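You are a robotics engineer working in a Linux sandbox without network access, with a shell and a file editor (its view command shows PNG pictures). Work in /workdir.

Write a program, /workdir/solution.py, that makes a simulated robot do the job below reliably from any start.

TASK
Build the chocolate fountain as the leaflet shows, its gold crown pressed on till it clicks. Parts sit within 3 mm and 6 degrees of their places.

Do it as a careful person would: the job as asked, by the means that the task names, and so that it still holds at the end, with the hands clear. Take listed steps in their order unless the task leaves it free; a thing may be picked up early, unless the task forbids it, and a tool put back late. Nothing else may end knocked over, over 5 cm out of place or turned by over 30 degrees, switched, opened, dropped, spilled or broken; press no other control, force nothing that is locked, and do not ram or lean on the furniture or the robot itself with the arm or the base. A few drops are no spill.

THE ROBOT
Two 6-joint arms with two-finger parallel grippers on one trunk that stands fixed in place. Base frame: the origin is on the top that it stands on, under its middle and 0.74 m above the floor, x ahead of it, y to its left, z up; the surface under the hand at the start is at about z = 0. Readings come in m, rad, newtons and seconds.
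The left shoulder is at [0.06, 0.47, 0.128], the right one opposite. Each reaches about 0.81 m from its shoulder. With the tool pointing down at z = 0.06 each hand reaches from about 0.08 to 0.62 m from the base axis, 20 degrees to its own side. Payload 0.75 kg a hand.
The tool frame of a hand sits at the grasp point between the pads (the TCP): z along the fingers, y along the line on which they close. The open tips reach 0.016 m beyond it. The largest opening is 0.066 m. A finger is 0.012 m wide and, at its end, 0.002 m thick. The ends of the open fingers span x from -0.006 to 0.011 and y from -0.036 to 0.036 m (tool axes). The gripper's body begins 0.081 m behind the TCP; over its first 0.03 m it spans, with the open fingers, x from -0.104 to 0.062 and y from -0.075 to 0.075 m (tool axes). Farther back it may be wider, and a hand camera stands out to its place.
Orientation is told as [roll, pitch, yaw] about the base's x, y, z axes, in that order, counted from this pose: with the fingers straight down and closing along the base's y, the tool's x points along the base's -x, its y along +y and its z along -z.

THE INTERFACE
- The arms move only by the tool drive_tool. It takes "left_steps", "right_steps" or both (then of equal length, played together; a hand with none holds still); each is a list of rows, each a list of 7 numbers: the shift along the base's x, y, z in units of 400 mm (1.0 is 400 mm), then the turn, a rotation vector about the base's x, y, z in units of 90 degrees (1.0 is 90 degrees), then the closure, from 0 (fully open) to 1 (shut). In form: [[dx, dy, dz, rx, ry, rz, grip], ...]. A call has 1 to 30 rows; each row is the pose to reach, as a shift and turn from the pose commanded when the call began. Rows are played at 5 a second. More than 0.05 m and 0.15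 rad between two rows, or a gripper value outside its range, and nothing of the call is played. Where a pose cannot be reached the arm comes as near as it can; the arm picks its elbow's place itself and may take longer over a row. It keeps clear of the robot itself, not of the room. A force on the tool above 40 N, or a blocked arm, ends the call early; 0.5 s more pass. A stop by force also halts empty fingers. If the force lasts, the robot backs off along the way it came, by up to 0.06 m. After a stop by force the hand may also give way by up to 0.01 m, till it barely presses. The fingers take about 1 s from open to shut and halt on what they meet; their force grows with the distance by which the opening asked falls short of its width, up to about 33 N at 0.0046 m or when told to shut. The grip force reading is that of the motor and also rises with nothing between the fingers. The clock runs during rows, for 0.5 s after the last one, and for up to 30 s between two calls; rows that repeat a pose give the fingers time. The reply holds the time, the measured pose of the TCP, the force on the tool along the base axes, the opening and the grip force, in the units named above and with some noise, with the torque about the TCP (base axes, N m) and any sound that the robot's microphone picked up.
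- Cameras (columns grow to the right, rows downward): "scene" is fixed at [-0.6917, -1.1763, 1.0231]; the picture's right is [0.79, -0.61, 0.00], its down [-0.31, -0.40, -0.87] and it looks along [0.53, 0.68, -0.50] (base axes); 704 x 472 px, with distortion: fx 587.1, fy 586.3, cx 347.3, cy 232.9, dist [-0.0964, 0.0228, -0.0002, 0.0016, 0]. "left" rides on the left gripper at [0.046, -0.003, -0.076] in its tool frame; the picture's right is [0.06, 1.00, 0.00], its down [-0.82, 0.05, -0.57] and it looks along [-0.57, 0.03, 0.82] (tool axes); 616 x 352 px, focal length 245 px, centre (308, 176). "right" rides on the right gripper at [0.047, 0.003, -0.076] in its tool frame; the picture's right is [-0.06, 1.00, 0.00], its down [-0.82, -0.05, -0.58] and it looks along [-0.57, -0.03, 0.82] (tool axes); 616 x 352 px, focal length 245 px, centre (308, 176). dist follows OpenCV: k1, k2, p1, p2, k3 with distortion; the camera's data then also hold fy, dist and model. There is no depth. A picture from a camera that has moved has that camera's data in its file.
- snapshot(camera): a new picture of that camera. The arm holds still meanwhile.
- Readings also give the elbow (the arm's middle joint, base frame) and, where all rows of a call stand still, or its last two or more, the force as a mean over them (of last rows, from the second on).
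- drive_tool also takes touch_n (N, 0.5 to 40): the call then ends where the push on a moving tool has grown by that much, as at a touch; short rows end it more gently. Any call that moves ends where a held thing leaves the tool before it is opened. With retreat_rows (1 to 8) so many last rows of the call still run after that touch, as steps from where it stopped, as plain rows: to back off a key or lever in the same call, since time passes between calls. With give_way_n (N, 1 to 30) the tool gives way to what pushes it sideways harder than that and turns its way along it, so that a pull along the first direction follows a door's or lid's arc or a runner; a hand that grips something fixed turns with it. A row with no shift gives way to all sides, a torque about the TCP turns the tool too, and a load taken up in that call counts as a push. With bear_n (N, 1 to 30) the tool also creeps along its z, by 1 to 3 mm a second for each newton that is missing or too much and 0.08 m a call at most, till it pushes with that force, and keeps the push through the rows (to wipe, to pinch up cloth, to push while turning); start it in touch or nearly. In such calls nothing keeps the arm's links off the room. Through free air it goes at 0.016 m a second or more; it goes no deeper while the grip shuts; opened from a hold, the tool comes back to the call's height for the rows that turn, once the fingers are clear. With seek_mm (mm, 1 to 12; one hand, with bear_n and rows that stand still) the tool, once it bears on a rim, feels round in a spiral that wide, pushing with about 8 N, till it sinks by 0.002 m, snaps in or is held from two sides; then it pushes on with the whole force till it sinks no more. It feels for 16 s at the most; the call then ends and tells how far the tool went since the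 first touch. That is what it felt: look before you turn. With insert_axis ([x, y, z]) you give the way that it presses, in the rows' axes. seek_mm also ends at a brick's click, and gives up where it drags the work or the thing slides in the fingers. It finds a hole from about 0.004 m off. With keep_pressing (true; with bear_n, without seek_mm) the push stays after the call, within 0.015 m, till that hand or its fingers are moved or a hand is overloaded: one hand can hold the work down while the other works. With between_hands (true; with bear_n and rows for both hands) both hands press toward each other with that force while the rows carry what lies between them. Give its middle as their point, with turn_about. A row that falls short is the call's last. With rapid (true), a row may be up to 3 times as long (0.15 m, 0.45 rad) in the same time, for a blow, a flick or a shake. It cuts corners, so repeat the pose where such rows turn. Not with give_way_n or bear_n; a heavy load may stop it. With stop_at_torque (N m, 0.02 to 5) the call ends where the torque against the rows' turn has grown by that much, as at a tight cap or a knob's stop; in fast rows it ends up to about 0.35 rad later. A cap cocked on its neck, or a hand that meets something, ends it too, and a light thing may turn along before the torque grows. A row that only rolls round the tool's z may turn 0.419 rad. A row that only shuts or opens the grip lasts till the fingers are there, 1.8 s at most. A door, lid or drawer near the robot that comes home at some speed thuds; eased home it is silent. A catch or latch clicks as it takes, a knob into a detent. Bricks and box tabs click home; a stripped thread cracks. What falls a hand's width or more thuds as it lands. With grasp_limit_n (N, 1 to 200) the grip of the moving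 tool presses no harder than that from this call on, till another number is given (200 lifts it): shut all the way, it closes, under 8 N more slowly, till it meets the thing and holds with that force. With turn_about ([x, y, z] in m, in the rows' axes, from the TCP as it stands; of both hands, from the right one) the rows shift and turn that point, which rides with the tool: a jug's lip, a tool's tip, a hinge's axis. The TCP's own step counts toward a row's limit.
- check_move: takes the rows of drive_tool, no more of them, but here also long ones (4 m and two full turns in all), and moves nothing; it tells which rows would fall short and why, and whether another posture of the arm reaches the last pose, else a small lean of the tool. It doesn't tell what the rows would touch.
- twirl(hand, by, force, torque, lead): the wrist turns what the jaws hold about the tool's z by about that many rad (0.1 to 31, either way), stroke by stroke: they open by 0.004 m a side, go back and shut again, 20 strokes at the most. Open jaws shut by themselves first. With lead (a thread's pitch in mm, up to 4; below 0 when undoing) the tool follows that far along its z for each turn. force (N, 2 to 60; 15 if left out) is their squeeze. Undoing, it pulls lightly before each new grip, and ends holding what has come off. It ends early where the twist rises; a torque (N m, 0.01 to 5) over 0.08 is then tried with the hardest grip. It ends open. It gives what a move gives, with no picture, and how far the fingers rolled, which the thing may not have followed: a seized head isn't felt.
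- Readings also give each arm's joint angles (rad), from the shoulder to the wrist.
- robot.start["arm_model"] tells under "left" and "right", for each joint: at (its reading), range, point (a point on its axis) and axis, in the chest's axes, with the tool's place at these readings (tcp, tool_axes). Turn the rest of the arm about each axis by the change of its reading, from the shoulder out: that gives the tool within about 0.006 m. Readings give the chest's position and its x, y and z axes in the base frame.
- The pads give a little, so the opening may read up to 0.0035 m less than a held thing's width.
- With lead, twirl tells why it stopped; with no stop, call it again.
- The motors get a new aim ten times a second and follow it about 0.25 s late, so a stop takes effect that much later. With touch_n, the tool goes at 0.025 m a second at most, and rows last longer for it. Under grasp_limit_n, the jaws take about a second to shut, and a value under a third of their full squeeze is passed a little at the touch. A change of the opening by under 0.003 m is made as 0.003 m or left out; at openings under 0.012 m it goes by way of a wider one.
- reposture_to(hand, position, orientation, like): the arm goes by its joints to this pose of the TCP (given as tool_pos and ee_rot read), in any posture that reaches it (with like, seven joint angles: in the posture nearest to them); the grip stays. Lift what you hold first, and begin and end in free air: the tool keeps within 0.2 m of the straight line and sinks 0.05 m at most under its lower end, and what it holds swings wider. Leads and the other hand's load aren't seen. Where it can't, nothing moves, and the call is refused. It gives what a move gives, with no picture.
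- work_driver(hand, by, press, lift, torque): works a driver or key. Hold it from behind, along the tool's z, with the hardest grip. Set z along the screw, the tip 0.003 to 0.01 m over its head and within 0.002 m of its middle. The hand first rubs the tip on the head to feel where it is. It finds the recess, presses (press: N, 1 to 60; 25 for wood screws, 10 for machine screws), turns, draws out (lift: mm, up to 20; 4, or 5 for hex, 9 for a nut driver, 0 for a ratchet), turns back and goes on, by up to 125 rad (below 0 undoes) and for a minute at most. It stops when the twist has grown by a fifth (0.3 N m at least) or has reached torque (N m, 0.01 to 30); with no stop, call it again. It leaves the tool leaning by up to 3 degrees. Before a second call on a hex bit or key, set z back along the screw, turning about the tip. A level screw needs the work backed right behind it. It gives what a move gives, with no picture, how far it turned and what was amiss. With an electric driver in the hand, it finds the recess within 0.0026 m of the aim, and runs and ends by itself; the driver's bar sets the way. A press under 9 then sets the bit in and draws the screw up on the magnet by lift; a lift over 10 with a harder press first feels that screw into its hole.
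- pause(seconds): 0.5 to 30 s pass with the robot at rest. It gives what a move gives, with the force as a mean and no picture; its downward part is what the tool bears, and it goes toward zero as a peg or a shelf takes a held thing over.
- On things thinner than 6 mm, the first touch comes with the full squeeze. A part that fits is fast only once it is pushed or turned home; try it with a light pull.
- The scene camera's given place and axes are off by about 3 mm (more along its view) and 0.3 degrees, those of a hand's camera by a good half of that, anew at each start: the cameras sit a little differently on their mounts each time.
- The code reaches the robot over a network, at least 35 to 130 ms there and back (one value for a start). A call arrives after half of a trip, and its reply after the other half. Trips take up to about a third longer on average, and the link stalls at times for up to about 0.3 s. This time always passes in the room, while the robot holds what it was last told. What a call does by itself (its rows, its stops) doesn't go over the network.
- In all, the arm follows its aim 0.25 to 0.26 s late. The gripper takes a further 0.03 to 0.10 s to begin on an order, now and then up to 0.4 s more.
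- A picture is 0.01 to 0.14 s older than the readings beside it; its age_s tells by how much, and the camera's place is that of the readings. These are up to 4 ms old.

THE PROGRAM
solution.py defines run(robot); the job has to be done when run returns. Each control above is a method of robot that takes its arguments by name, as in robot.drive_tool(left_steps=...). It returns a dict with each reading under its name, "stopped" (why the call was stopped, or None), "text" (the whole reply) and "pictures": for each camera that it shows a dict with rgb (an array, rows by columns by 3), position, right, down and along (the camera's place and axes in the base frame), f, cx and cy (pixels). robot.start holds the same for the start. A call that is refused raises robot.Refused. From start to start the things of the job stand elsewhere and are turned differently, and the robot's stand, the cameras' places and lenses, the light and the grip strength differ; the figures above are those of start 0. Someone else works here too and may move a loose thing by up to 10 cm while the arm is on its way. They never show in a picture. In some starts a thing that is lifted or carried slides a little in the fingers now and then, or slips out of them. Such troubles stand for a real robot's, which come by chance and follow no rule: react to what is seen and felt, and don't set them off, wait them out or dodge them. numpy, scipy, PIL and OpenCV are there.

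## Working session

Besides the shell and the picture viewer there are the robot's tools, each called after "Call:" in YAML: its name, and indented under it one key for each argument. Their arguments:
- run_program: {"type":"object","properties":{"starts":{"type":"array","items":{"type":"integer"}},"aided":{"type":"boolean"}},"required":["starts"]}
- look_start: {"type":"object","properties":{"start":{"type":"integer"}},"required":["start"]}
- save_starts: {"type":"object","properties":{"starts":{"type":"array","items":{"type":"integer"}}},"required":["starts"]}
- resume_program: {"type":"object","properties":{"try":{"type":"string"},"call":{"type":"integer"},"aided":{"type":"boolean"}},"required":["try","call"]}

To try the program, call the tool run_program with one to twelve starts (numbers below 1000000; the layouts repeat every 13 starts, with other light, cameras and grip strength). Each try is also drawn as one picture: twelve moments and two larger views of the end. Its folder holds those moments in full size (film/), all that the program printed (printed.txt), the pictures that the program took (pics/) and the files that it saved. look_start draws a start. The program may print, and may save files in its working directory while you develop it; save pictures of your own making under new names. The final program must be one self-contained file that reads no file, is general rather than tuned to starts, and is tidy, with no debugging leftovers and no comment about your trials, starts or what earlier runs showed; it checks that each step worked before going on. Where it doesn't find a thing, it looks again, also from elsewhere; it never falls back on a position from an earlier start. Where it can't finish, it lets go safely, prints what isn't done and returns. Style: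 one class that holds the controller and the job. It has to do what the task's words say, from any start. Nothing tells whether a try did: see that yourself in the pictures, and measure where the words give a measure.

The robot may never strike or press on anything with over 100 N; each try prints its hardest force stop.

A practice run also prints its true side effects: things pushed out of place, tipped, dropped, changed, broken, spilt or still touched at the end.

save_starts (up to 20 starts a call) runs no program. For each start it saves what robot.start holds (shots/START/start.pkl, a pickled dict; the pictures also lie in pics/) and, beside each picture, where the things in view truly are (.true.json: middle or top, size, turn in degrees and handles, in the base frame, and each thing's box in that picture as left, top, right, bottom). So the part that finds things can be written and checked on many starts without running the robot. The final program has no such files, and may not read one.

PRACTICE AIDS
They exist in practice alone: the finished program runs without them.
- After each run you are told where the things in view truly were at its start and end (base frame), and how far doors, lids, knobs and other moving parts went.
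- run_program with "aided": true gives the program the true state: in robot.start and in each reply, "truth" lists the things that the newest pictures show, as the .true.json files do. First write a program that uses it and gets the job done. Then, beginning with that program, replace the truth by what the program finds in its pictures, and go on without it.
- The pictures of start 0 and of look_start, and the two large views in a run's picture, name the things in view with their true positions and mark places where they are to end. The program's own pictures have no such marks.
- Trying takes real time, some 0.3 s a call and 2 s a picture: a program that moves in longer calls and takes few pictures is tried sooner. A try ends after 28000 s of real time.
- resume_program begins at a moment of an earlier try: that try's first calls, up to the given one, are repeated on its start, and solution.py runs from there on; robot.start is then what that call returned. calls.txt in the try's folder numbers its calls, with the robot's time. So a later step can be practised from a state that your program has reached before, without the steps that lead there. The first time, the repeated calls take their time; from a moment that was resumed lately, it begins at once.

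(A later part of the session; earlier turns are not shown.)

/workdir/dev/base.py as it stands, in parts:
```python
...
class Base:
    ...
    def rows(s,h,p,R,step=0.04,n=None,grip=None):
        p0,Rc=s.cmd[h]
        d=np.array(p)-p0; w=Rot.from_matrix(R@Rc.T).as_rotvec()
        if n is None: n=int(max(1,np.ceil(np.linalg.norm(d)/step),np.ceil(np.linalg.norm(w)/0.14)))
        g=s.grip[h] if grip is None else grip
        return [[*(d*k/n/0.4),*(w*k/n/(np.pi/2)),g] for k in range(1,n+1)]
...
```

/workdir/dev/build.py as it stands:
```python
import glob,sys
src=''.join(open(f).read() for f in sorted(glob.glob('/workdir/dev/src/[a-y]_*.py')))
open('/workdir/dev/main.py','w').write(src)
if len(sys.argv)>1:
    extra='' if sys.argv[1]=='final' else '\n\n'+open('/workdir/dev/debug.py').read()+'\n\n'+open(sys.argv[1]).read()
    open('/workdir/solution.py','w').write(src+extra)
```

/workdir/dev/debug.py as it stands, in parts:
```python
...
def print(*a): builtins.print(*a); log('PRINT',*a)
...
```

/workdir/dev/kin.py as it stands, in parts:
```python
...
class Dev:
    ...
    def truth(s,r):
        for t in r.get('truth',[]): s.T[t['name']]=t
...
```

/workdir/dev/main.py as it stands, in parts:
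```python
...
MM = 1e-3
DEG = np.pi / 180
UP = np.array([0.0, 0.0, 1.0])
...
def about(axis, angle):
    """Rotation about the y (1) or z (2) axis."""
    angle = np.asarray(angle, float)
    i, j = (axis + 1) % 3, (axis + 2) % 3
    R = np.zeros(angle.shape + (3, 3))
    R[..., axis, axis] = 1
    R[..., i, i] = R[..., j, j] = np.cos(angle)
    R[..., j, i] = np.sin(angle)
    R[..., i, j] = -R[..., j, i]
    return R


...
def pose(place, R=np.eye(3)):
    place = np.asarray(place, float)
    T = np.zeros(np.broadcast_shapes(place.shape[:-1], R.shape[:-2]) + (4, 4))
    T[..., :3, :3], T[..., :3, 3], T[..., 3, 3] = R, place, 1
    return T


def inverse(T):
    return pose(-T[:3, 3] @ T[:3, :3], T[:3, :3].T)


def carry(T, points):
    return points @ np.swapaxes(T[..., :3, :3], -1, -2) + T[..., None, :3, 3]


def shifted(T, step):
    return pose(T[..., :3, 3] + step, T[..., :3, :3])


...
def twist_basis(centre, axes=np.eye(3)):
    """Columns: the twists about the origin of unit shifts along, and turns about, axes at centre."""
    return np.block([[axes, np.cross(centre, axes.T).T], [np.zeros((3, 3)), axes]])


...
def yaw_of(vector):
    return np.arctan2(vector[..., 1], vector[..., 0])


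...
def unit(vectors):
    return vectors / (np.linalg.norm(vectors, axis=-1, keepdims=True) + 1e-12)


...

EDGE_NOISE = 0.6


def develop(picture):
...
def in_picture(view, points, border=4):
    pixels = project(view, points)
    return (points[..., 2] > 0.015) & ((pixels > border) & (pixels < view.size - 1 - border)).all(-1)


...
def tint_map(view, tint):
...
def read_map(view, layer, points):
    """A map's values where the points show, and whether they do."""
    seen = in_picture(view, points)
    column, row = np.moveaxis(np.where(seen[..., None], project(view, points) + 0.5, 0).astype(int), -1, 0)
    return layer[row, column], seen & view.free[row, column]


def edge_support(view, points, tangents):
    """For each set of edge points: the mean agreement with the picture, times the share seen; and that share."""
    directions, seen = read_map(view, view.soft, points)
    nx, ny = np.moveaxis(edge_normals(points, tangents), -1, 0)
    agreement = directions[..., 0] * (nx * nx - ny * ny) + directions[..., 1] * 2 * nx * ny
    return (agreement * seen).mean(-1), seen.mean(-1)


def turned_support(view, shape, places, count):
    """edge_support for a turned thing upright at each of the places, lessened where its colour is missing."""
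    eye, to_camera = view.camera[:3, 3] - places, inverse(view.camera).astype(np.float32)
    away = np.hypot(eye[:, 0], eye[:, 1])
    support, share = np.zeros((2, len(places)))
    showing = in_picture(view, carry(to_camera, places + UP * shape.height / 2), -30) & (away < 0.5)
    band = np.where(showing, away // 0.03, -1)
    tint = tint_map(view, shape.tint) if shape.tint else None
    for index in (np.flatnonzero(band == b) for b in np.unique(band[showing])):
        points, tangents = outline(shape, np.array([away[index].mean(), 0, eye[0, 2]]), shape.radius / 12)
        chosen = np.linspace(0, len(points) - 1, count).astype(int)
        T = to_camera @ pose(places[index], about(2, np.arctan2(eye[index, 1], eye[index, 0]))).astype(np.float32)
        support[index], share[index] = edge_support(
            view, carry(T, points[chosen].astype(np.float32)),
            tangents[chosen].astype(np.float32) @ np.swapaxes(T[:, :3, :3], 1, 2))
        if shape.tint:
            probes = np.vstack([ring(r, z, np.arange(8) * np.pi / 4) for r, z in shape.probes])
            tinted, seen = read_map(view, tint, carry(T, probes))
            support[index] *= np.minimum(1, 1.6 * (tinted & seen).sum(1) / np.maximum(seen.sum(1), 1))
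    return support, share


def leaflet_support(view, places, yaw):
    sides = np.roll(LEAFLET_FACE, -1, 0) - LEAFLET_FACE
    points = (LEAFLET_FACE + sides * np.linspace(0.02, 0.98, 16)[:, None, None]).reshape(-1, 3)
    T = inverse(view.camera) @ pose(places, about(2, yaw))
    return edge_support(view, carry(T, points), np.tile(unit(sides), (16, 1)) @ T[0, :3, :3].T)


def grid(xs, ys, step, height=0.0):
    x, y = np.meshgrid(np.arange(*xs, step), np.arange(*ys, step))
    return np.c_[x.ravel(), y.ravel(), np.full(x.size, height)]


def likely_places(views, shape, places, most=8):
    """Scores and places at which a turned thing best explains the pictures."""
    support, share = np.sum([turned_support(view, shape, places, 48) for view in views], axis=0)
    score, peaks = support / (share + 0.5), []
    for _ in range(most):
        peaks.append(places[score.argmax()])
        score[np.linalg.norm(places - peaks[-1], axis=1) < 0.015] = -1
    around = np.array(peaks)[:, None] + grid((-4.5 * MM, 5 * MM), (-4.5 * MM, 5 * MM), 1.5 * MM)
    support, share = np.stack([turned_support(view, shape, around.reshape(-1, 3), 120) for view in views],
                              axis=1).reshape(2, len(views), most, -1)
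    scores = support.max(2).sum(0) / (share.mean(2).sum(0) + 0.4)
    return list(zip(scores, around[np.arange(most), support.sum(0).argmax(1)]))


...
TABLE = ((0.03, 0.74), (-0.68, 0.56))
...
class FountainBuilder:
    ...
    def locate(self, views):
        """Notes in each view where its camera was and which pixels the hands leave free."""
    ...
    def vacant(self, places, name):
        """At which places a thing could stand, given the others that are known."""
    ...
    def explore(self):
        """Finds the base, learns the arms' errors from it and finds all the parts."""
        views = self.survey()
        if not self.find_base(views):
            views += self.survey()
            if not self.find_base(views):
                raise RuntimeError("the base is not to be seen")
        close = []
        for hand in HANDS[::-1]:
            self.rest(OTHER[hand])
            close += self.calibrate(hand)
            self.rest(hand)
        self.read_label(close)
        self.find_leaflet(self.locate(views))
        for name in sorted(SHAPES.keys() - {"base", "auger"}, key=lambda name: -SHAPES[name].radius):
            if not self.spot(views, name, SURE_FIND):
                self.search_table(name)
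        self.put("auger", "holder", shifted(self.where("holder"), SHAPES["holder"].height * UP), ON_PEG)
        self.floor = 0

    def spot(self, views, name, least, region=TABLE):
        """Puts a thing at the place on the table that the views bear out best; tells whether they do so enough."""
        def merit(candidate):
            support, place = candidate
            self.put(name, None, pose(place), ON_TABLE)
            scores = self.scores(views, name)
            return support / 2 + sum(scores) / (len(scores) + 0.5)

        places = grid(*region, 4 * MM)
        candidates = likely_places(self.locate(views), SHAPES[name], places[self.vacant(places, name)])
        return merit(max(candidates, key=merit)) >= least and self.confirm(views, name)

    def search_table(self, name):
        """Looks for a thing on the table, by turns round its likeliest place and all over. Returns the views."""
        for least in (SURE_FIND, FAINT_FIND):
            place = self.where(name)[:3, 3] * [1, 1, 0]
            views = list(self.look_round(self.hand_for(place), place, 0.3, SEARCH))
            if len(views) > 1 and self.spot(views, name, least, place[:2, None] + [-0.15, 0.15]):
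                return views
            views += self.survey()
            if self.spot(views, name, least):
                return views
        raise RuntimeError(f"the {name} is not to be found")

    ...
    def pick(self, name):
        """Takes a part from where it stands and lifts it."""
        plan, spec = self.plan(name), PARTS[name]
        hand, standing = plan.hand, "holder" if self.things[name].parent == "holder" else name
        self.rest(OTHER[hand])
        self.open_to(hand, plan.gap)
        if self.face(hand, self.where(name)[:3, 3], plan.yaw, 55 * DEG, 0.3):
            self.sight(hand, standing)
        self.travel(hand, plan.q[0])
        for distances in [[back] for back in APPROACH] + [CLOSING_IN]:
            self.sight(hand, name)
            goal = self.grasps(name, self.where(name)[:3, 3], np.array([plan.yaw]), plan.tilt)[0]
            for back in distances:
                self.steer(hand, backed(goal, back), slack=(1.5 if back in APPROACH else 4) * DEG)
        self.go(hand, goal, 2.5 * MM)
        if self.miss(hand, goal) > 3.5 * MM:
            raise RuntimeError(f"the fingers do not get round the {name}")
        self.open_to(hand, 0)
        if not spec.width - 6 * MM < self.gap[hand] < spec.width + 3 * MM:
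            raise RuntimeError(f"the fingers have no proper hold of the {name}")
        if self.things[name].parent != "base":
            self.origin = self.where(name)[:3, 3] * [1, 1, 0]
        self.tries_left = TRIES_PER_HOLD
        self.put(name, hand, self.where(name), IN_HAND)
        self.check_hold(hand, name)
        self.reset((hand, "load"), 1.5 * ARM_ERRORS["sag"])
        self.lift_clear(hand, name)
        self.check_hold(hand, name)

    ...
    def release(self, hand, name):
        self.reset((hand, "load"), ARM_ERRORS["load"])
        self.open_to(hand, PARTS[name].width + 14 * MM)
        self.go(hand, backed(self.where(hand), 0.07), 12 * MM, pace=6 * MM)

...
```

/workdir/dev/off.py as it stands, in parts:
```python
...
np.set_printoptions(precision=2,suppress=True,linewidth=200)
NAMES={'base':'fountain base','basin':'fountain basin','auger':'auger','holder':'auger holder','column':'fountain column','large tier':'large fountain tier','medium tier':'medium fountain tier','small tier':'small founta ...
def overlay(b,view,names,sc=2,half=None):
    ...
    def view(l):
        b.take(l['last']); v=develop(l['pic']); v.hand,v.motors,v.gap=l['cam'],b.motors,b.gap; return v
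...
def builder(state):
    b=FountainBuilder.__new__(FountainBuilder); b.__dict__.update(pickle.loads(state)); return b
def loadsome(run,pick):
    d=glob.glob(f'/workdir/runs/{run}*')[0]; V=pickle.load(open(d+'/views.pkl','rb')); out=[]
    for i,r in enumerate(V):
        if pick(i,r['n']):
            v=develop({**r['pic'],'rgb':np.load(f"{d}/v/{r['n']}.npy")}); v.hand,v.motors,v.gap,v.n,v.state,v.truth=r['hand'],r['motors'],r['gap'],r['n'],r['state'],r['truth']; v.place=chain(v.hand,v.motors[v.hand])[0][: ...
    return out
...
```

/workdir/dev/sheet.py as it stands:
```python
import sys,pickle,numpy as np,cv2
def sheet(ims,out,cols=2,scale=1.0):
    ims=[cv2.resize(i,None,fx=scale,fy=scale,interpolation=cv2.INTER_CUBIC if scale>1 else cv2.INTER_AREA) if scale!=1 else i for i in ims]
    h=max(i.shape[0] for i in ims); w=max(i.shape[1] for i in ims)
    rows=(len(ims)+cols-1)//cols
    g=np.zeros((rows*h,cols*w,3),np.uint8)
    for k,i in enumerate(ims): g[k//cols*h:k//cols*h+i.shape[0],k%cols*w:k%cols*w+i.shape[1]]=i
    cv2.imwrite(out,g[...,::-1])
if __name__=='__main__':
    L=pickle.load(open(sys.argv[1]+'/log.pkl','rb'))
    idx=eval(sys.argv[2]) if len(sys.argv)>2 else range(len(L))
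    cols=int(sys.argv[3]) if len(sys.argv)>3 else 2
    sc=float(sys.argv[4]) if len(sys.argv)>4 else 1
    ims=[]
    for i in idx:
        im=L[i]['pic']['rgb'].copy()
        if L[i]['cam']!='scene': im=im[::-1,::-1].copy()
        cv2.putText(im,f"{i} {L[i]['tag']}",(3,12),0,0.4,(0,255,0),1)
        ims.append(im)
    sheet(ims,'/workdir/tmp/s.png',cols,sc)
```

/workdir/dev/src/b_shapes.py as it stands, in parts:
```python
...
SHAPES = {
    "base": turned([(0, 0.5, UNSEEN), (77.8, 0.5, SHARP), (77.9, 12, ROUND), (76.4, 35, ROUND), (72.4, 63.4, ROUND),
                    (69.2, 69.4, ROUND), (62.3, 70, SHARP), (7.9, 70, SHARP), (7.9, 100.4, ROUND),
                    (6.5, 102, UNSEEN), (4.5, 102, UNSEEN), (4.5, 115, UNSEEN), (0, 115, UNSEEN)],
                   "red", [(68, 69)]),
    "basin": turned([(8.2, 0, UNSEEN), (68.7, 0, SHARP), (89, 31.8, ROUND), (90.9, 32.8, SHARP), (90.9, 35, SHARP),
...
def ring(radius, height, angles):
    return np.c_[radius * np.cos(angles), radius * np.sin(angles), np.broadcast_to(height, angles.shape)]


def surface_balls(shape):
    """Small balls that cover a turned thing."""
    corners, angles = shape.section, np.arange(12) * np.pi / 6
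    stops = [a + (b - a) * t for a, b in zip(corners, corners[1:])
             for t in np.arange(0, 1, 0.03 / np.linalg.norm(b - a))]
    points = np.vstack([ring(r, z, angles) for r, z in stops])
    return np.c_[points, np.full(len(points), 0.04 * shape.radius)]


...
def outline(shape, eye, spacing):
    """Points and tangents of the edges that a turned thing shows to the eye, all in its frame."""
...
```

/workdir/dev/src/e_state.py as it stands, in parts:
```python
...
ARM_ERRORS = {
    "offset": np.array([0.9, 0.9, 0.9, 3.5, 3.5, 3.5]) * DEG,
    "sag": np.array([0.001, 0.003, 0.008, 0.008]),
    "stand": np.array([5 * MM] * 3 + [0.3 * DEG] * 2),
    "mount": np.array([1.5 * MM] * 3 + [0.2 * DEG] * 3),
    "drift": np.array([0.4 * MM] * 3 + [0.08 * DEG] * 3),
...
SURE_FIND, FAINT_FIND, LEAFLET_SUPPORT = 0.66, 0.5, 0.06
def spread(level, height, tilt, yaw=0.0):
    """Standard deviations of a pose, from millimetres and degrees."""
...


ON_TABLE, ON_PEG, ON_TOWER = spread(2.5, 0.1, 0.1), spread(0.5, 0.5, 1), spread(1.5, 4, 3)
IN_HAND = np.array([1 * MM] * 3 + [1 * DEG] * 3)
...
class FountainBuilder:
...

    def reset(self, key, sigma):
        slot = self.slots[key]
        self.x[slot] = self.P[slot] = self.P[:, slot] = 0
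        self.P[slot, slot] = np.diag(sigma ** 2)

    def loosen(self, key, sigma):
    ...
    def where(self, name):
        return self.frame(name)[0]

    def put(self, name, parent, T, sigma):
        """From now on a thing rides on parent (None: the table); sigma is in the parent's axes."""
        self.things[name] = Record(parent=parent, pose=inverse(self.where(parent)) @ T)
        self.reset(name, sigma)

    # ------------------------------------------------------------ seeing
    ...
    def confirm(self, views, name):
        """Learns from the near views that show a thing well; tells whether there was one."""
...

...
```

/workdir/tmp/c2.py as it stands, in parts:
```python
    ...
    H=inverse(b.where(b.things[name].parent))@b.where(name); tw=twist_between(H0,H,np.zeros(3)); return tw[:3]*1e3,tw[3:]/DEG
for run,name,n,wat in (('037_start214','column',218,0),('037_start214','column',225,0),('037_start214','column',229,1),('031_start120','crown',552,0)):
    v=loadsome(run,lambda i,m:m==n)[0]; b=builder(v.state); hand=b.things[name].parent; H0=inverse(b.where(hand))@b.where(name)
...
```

View /workdir/tmp/s.png

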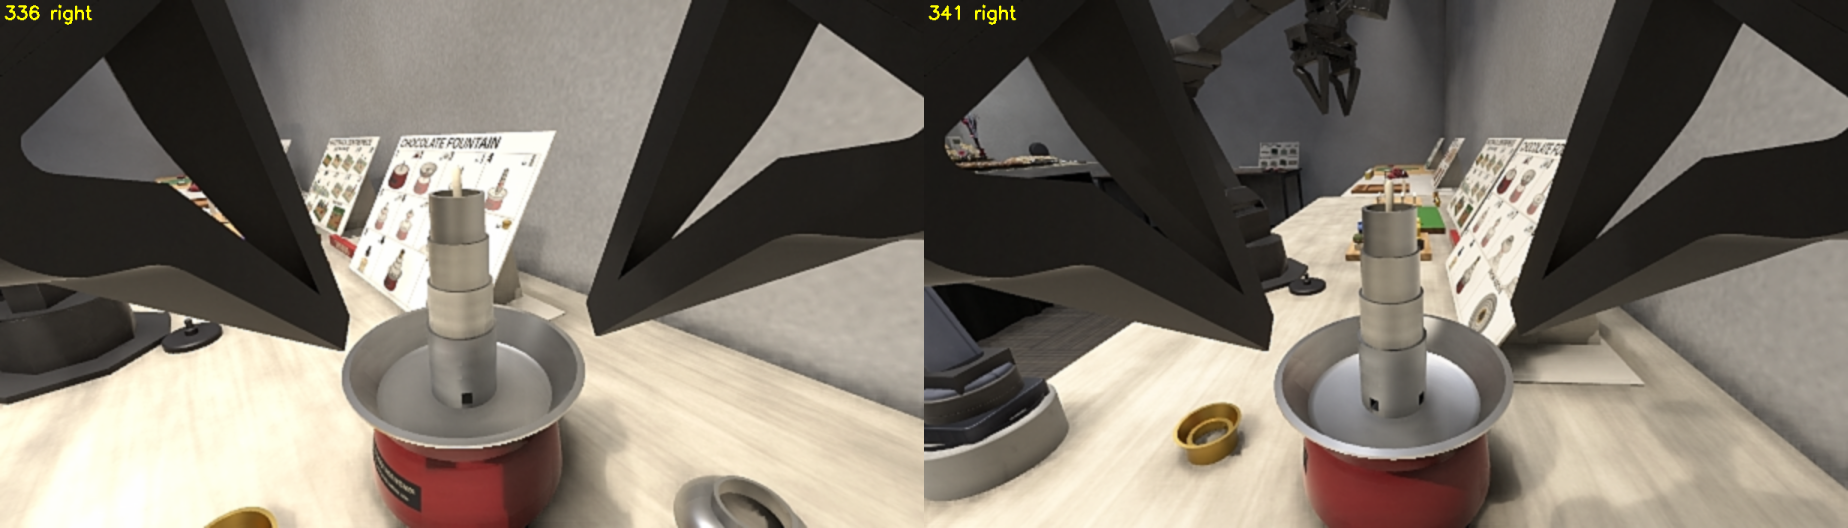

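```bash
cd /workdir && cp -r dev/src dev/src_v3 && cat > tmp/e4.py <<'EOF'
import sys,re; sys.path.insert(0,'dev'); from ed import sub
import glob
def between(prefix,a,b,new):
    f=glob.glob(f'dev/src/{prefix}*.py')[0]; s=open(f).read(); i=s.index(a); j=s.index(b,i) if b else len(s); open(f,'w').write(s[:i]+new+s[j:])
sub('a_','"""Rotation about the y (1) or z (2) axis."""','"""Rotation about the x (0), y (1) or z (2) axis."""')
sub('b_','''def surface_balls(shape):''','''def underside(shape, T):
    """The height of the lowest point of a turned thing at T."""
    return T[2, 3] + (shape.section @ [-np.hypot(T[2, 0], T[2, 1]), T[2, 2]]).min()


def resting(shape, tilt):
    """The pose of a turned thing that rests on the table at a tilt, its middle over the origin."""
    T = pose(np.zeros(3), about(1, tilt))
    return shifted(T, [-T[0, 2] * shape.height / 2, 0, -underside(shape, T)])


def surface_balls(shape):''')
sub('c_','EDGE_NOISE = 0.6\n','EDGE_NOISE = 0.6\nSLANT_STEP = 5 * DEG\n')
between('c_','def turned_support(','def leaflet_support','''def sketches(shape, count=144):
    """Edge points and tangents of a turned thing, for eyes ever farther off its axis by SLANT_STEP."""
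    eyes = 0.4 * about(1, np.arange(SLANT_STEP / 2, np.pi, SLANT_STEP)) @ UP + shape.height / 2 * UP
    edges = [np.stack(outline(shape, eye, shape.radius / 12)) for eye in eyes]
    return np.array([both[:, np.linspace(0, both.shape[1] - 1, count).astype(int)] for both in edges], np.float32)


def turned_support(view, shape, sketch, poses):
    """edge_support for a turned thing at each of the poses, lessened where its colour is missing."""
    T = inverse(view.camera) @ poses
    middle = T[:, :3, 3] + T[:, :3, 2] * shape.height / 2
    showing = in_picture(view, middle, -30) & (np.linalg.norm(middle, axis=1) < 0.62)
    eye = -np.einsum("ni,nij->nj", unit(middle[showing]), T[showing, :3, :3])
    T = (T[showing] @ pose(np.zeros(3), about(2, yaw_of(eye)))).astype(np.float32)
    points, tangents = np.swapaxes(sketch[(np.arccos(eye[:, 2]) / SLANT_STEP).astype(int)], 0, 1)
    support, share = np.zeros((2, len(poses)))
    support[showing], share[showing] = edge_support(view, carry(T, points), tangents @ np.swapaxes(T[:, :3, :3], 1, 2))
    if shape.tint:
        probes = np.vstack([ring(r, z, np.arange(8) * np.pi / 4) for r, z in shape.probes])
        tinted, seen = read_map(view, tint_map(view, shape.tint), carry(T, probes))
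        support[showing] *= np.minimum(1, 1.6 * (tinted & seen).sum(1) / np.maximum(seen.sum(1), 1))
    return support, share


''')
between('c_','def likely_places(',None,'''def likely_poses(views, shape, tilt, places, most=8):
    """Scores and poses at which a turned thing, resting at a tilt on one of the places, best explains the pictures."""
    sketch, scores, poses = sketches(shape), [], []
    turns = 1 + int(np.pi * max(shape.height, 2 * shape.radius) * np.sin(tilt) / (8 * MM))
    for yaw in np.arange(turns) * 2 * np.pi / turns:
        T = pose(places, about(2, yaw)) @ resting(shape, tilt)
        support, share = np.sum([turned_support(view, shape, sketch[:, :, ::3], T) for view in views], axis=0)
        best = np.argsort(-support / (share + 0.5))[:1000]
        scores.append((support / (share + 0.5))[best])
        poses.append(T[best])
    score, poses, peaks = np.concatenate(scores), np.concatenate(poses), []
    ends = carry(poses, np.outer([0, shape.height], UP))
    for _ in range(most):
        peaks.append(poses[score.argmax()])
        score[np.linalg.norm(ends - ends[score.argmax()], axis=2).max(1) < 0.015] = -1
    around = shifted(np.array(peaks)[:, None], grid((-4.5 * MM, 5 * MM), (-4.5 * MM, 5 * MM), 1.5 * MM))
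    support, share = np.stack([turned_support(view, shape, sketch, around.reshape(-1, 4, 4)) for view in views],
                              axis=1).reshape(2, len(views), most, -1)
    scores = support.max(2).sum(0) / (share.mean(2).sum(0) + 0.4)
    return list(zip(scores, around[np.arange(most), support.sum(0).argmax(1)]))


''')
sub('e_','''    def reset(self, key, sigma):
        slot = self.slots[key]
        self.x[slot] = self.P[slot] = self.P[:, slot] = 0
        self.P[slot, slot] = np.diag(sigma ** 2)
''','''    def reset(self, key, root):
        """Forgets some errors; root is a square root of their new covariance."""
        slot = self.slots[key]
        self.x[slot] = self.P[slot] = self.P[:, slot] = 0
        self.P[slot, slot] = root @ root.T
''')
sub('e_','''sigma is in the parent's axes."""
        self.things[name] = Record(parent=parent, pose=inverse(self.where(parent)) @ T)
        self.reset(name, sigma)
''','''sigma is in its own axes."""
        local = inverse(self.where(parent)) @ T
        self.things[name] = Record(parent=parent, pose=local)
        self.reset(name, twist_basis(np.zeros(3), local[:3, :3]) * sigma)
''')
for p in ('h_','j_'):
    f=glob.glob(f'dev/src/{p}*.py')[0]; s=open(f).read()
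    s=s.replace('self.reset((hand, "load"), 1.5 * ARM_ERRORS["sag"])','self.reset((hand, "load"), np.diag(1.5 * ARM_ERRORS["sag"]))').replace('self.reset((hand, "load"), ARM_ERRORS["load"])','self.reset((hand, "load"), np.diag(ARM_ERRORS["load"]))'); open(f,'w').write(s)
sub('e_','ON_TABLE, ON_PEG, ON_TOWER = spread(2.5, 0.1, 0.1), spread(0.5, 0.5, 1), spread(1.5, 4, 3)','ON_TABLE, LYING, ON_PEG, ON_TOWER = spread(2.5, 0.1, 0.1), spread(3, 4, 3), spread(0.5, 0.5, 1), spread(1.5, 4, 3)')
between('g_','    def spot(','    def search_table','''    def spot(self, views, name, least, tilts, region=TABLE):
        """Puts a thing on the table as the views bear out best, at one of tilts; tells whether they do so enough."""
        def merit(candidate):
            support, T = candidate
            self.put(name, None, T, LYING if abs(T[2, 2]) < 0.9 else ON_TABLE)
            scores = self.scores(views, name)
            return support / 2 + sum(scores) / (len(scores) + 0.5)

        places, views = grid(*region, 4 * MM), self.locate(views)
        places = places[self.vacant(places, name)]
        candidates = [found for tilt in tilts for found in likely_poses(views, SHAPES[name], tilt, places)]
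        return merit(max(candidates, key=merit)) >= least and self.confirm(views, name)

''')
sub('g_','self.spot(views, name, SURE_FIND)','self.spot(views, name, SURE_FIND, [0])')
EOF
python3 tmp/e4.py && python3 dev/build.py
cat > tmp/c3.py <<'EOF'
import sys; sys.path.insert(0,'dev')
from off import *
CASES={'tier':('037_start143','large tier',[0,180],345,400),'a130':('033_start130','auger',[0,90],235,272),'a137':('033_start137','auger',[0,90],200,239),'g137':('033_start137','guide',[0,110,59,180],200,239),
 'c130':('033_start130','column',[0,94],235,272),'c214':('037_start214','column',[0,94],335,390),'a214':('037_start214','auger',[0,90],335,390)}
for k in sys.argv[1:]:
    run,name,tilts,a,z=CASES[k]; V=loadsome(run,lambda i,n:a<=n<=z)[:19]; b=builder(V[-1].state); t=V[-1].truth[NAMES[name]]; print(k,len(V),V[0].n,V[-1].n,t)
    b.locate(V); places=grid(*TABLE,4*MM); places=places[b.vacant(places,name)]
    for tilt in tilts:
        t0=time.time(); C=likely_poses(V,SHAPES[name],tilt*DEG,places); t1=time.time(); rows=[]
        for s,T in C:
            b.put(name,None,T,LYING if abs(T[2,2])<0.9 else ON_TABLE); sc=b.scores(V,name); rows.append((s/2+sum(sc)/(len(sc)+.5),s,T[:3,3]+T[:3,2]*SHAPES[name].height/2,yaw_of(T[:3,2])/DEG,np.array(sc)))
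        print(' tilt',tilt,'%.0f+%.0fs'%(t1-t0,time.time()-t1))
        for r in sorted(rows,key=lambda r:-r[0])[:3 if tilt else 1]: print('   m %.2f c %.2f'%r[:2],r[2]*1e3//1,'%.0f'%r[3],r[4],flush=True)
EOF
(OMP_NUM_THREADS=1 timeout 570 python3 tmp/c3.py tier a130 g137 > tmp/o1.txt 2>&1 &) ; OMP_NUM_THREADS=1 timeout 570 python3 tmp/c3.py a137 c214; cat tmp/o1.txt
```

```text
a137 16 200 239 {'name': 'auger', 'centre': [0.229, 0.528, 0.013], 'size': [0.027, 0.027, 0.145], 'yaw': -56.0, 'tilt': 90, 'foot_top_z': [-0.003, 0.029]}
 tilt 0 3+1s
   m 0.32 c 0.21 [174. 497.  72.] 0 [0.32]
 tilt 90 121+2s
   m 0.26 c 0.14 [274. 370.  13.] 126 [0.25 0.19 0.19 0.21 0.24 0.12]
   m 0.25 c 0.16 [324. 433.  13.] -69 [0.26 0.25 0.15 0.15 0.14]
   m 0.24 c 0.16 [326. 433.  13.] 120 [0.23 0.16 0.23 0.17 0.16 0.1 ]
c214 19 336 382 {'name': 'fountain column', 'centre': [0.334, 0.19, 0.026], 'size': [0.053, 0.053, 0.155], 'yaw': -149.0, 'tilt': 90, 'foot_top_z': [-0.005, 0.057]}
 tilt 0 2+1s
   m 0.26 c 0.11 [235. 482.  77.] 0 [0.21 0.19 0.31]
 tilt 94 123+1s
   m 0.55 c 0.19 [336. 185.  25.] -59 [0.31 0.74 0.81 0.68 0.32 0.66 0.25 0.3  0.26]
   m 0.51 c 0.19 [214. 488.  25.] -177 [0.39 0.43 0.64]
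   m 0.39 c 0.16 [475. 544.  25.] 83 [0.34 0.36 0.3  0.4 ]
tier 19 346 394 {'name': 'large fountain tier', 'centre': [0.379, -0.243, 0.017], 'size': [0.136, 0.136, 0.034], 'yaw': 128.0, 'tilt': 180, 'foot_top_z': [0.0, 0.034]}
 tilt 0 2+2s
   m 0.49 c 0.25 [ 381. -237.   17.] 0 [0.22 0.18 0.7  0.23 0.25 0.32 0.58 0.28 0.34 0.78]
 tilt 180 2+2s
   m 1.07 c 0.47 [ 378. -246.   17.] 0 [0.85 0.69 0.99 0.81 0.85 0.9  0.98 0.91 0.87 0.77 0.97]
   m 0.91 c 0.29 [ 365. -245.   17.] 0 [0.79 0.63 0.93 0.76 0.81 0.89 0.92 0.68 0.81 0.7  0.92]
   m 0.91 c 0.25 [ 377. -256.   17.] 0 [0.81 0.66 0.96 0.77 0.8  0.88 0.9  0.8  0.73 0.94]
a130 16 235 272 {'name': 'auger', 'centre': [0.349, 0.367, 0.013], 'size': [0.027, 0.027, 0.145], 'yaw': 126.0, 'tilt': 90, 'foot_top_z': [-0.001, 0.028]}
 tilt 0 2+0s
   m 0.30 c 0.10 [ 33. 201.  72.] 0 [0.39 0.24]
 tilt 90 110+1s
   m 0.70 c 0.23 [347. 369.  13.] 38 [0.55 0.65 0.76 0.67 0.59 0.56]
   m 0.60 c 0.16 [359. 377.  13.] 32 [0.49 0.57 0.63 0.6  0.55 0.54]
   m 0.52 c 0.14 [334. 365.  13.] -139 [0.49 0.43 0.42 0.59 0.43 0.54]
g137 16 200 239 {'name': 'auger guide', 'centre': [0.579, -0.433, 0.015], 'size': [0.037, 0.037, 0.034], 'yaw': -160.0, 'tilt': 110, 'foot_top_z': [-0.015, 0.046]}
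 tilt 0 3+0s
   m 0.50 c 0.30 [ 578. -424.   17.] 0 [0.55 0.4  0.26]
 tilt 110 31+0s
   m 0.70 c 0.26 [ 574. -430.   15.] -103 [0.64 0.68 0.69]
   m 0.64 c 0.28 [ 578. -432.   15.] -77 [0.63 0.64 0.47]
   m 0.52 c 0.28 [ 581. -430.   15.] 0 [0.58 0.33 0.4 ]
 tilt 59 27+0s
   m 0.67 c 0.39 [ 574. -430.   20.] -138 [0.71 0.48 0.49]
   m 0.54 c 0.23 [ 575. -427.   20.] 28 [0.45 0.54 0.51]
   m 0.53 c 0.29 [ 572. -427.   20.] 138 [0.45 0.45 0.44]
 tilt 180 2+0s
   m 0.49 c 0.27 [ 570. -428.   17.] 0 [0.47 0.39 0.37]
   m 0.32 c 0.13 [ 232. -608.   17.] 0 [0.29 0.35]
   m 0.31 c 0.12 [ 318. -607.   17.] 0 [0.28 0.36]
```

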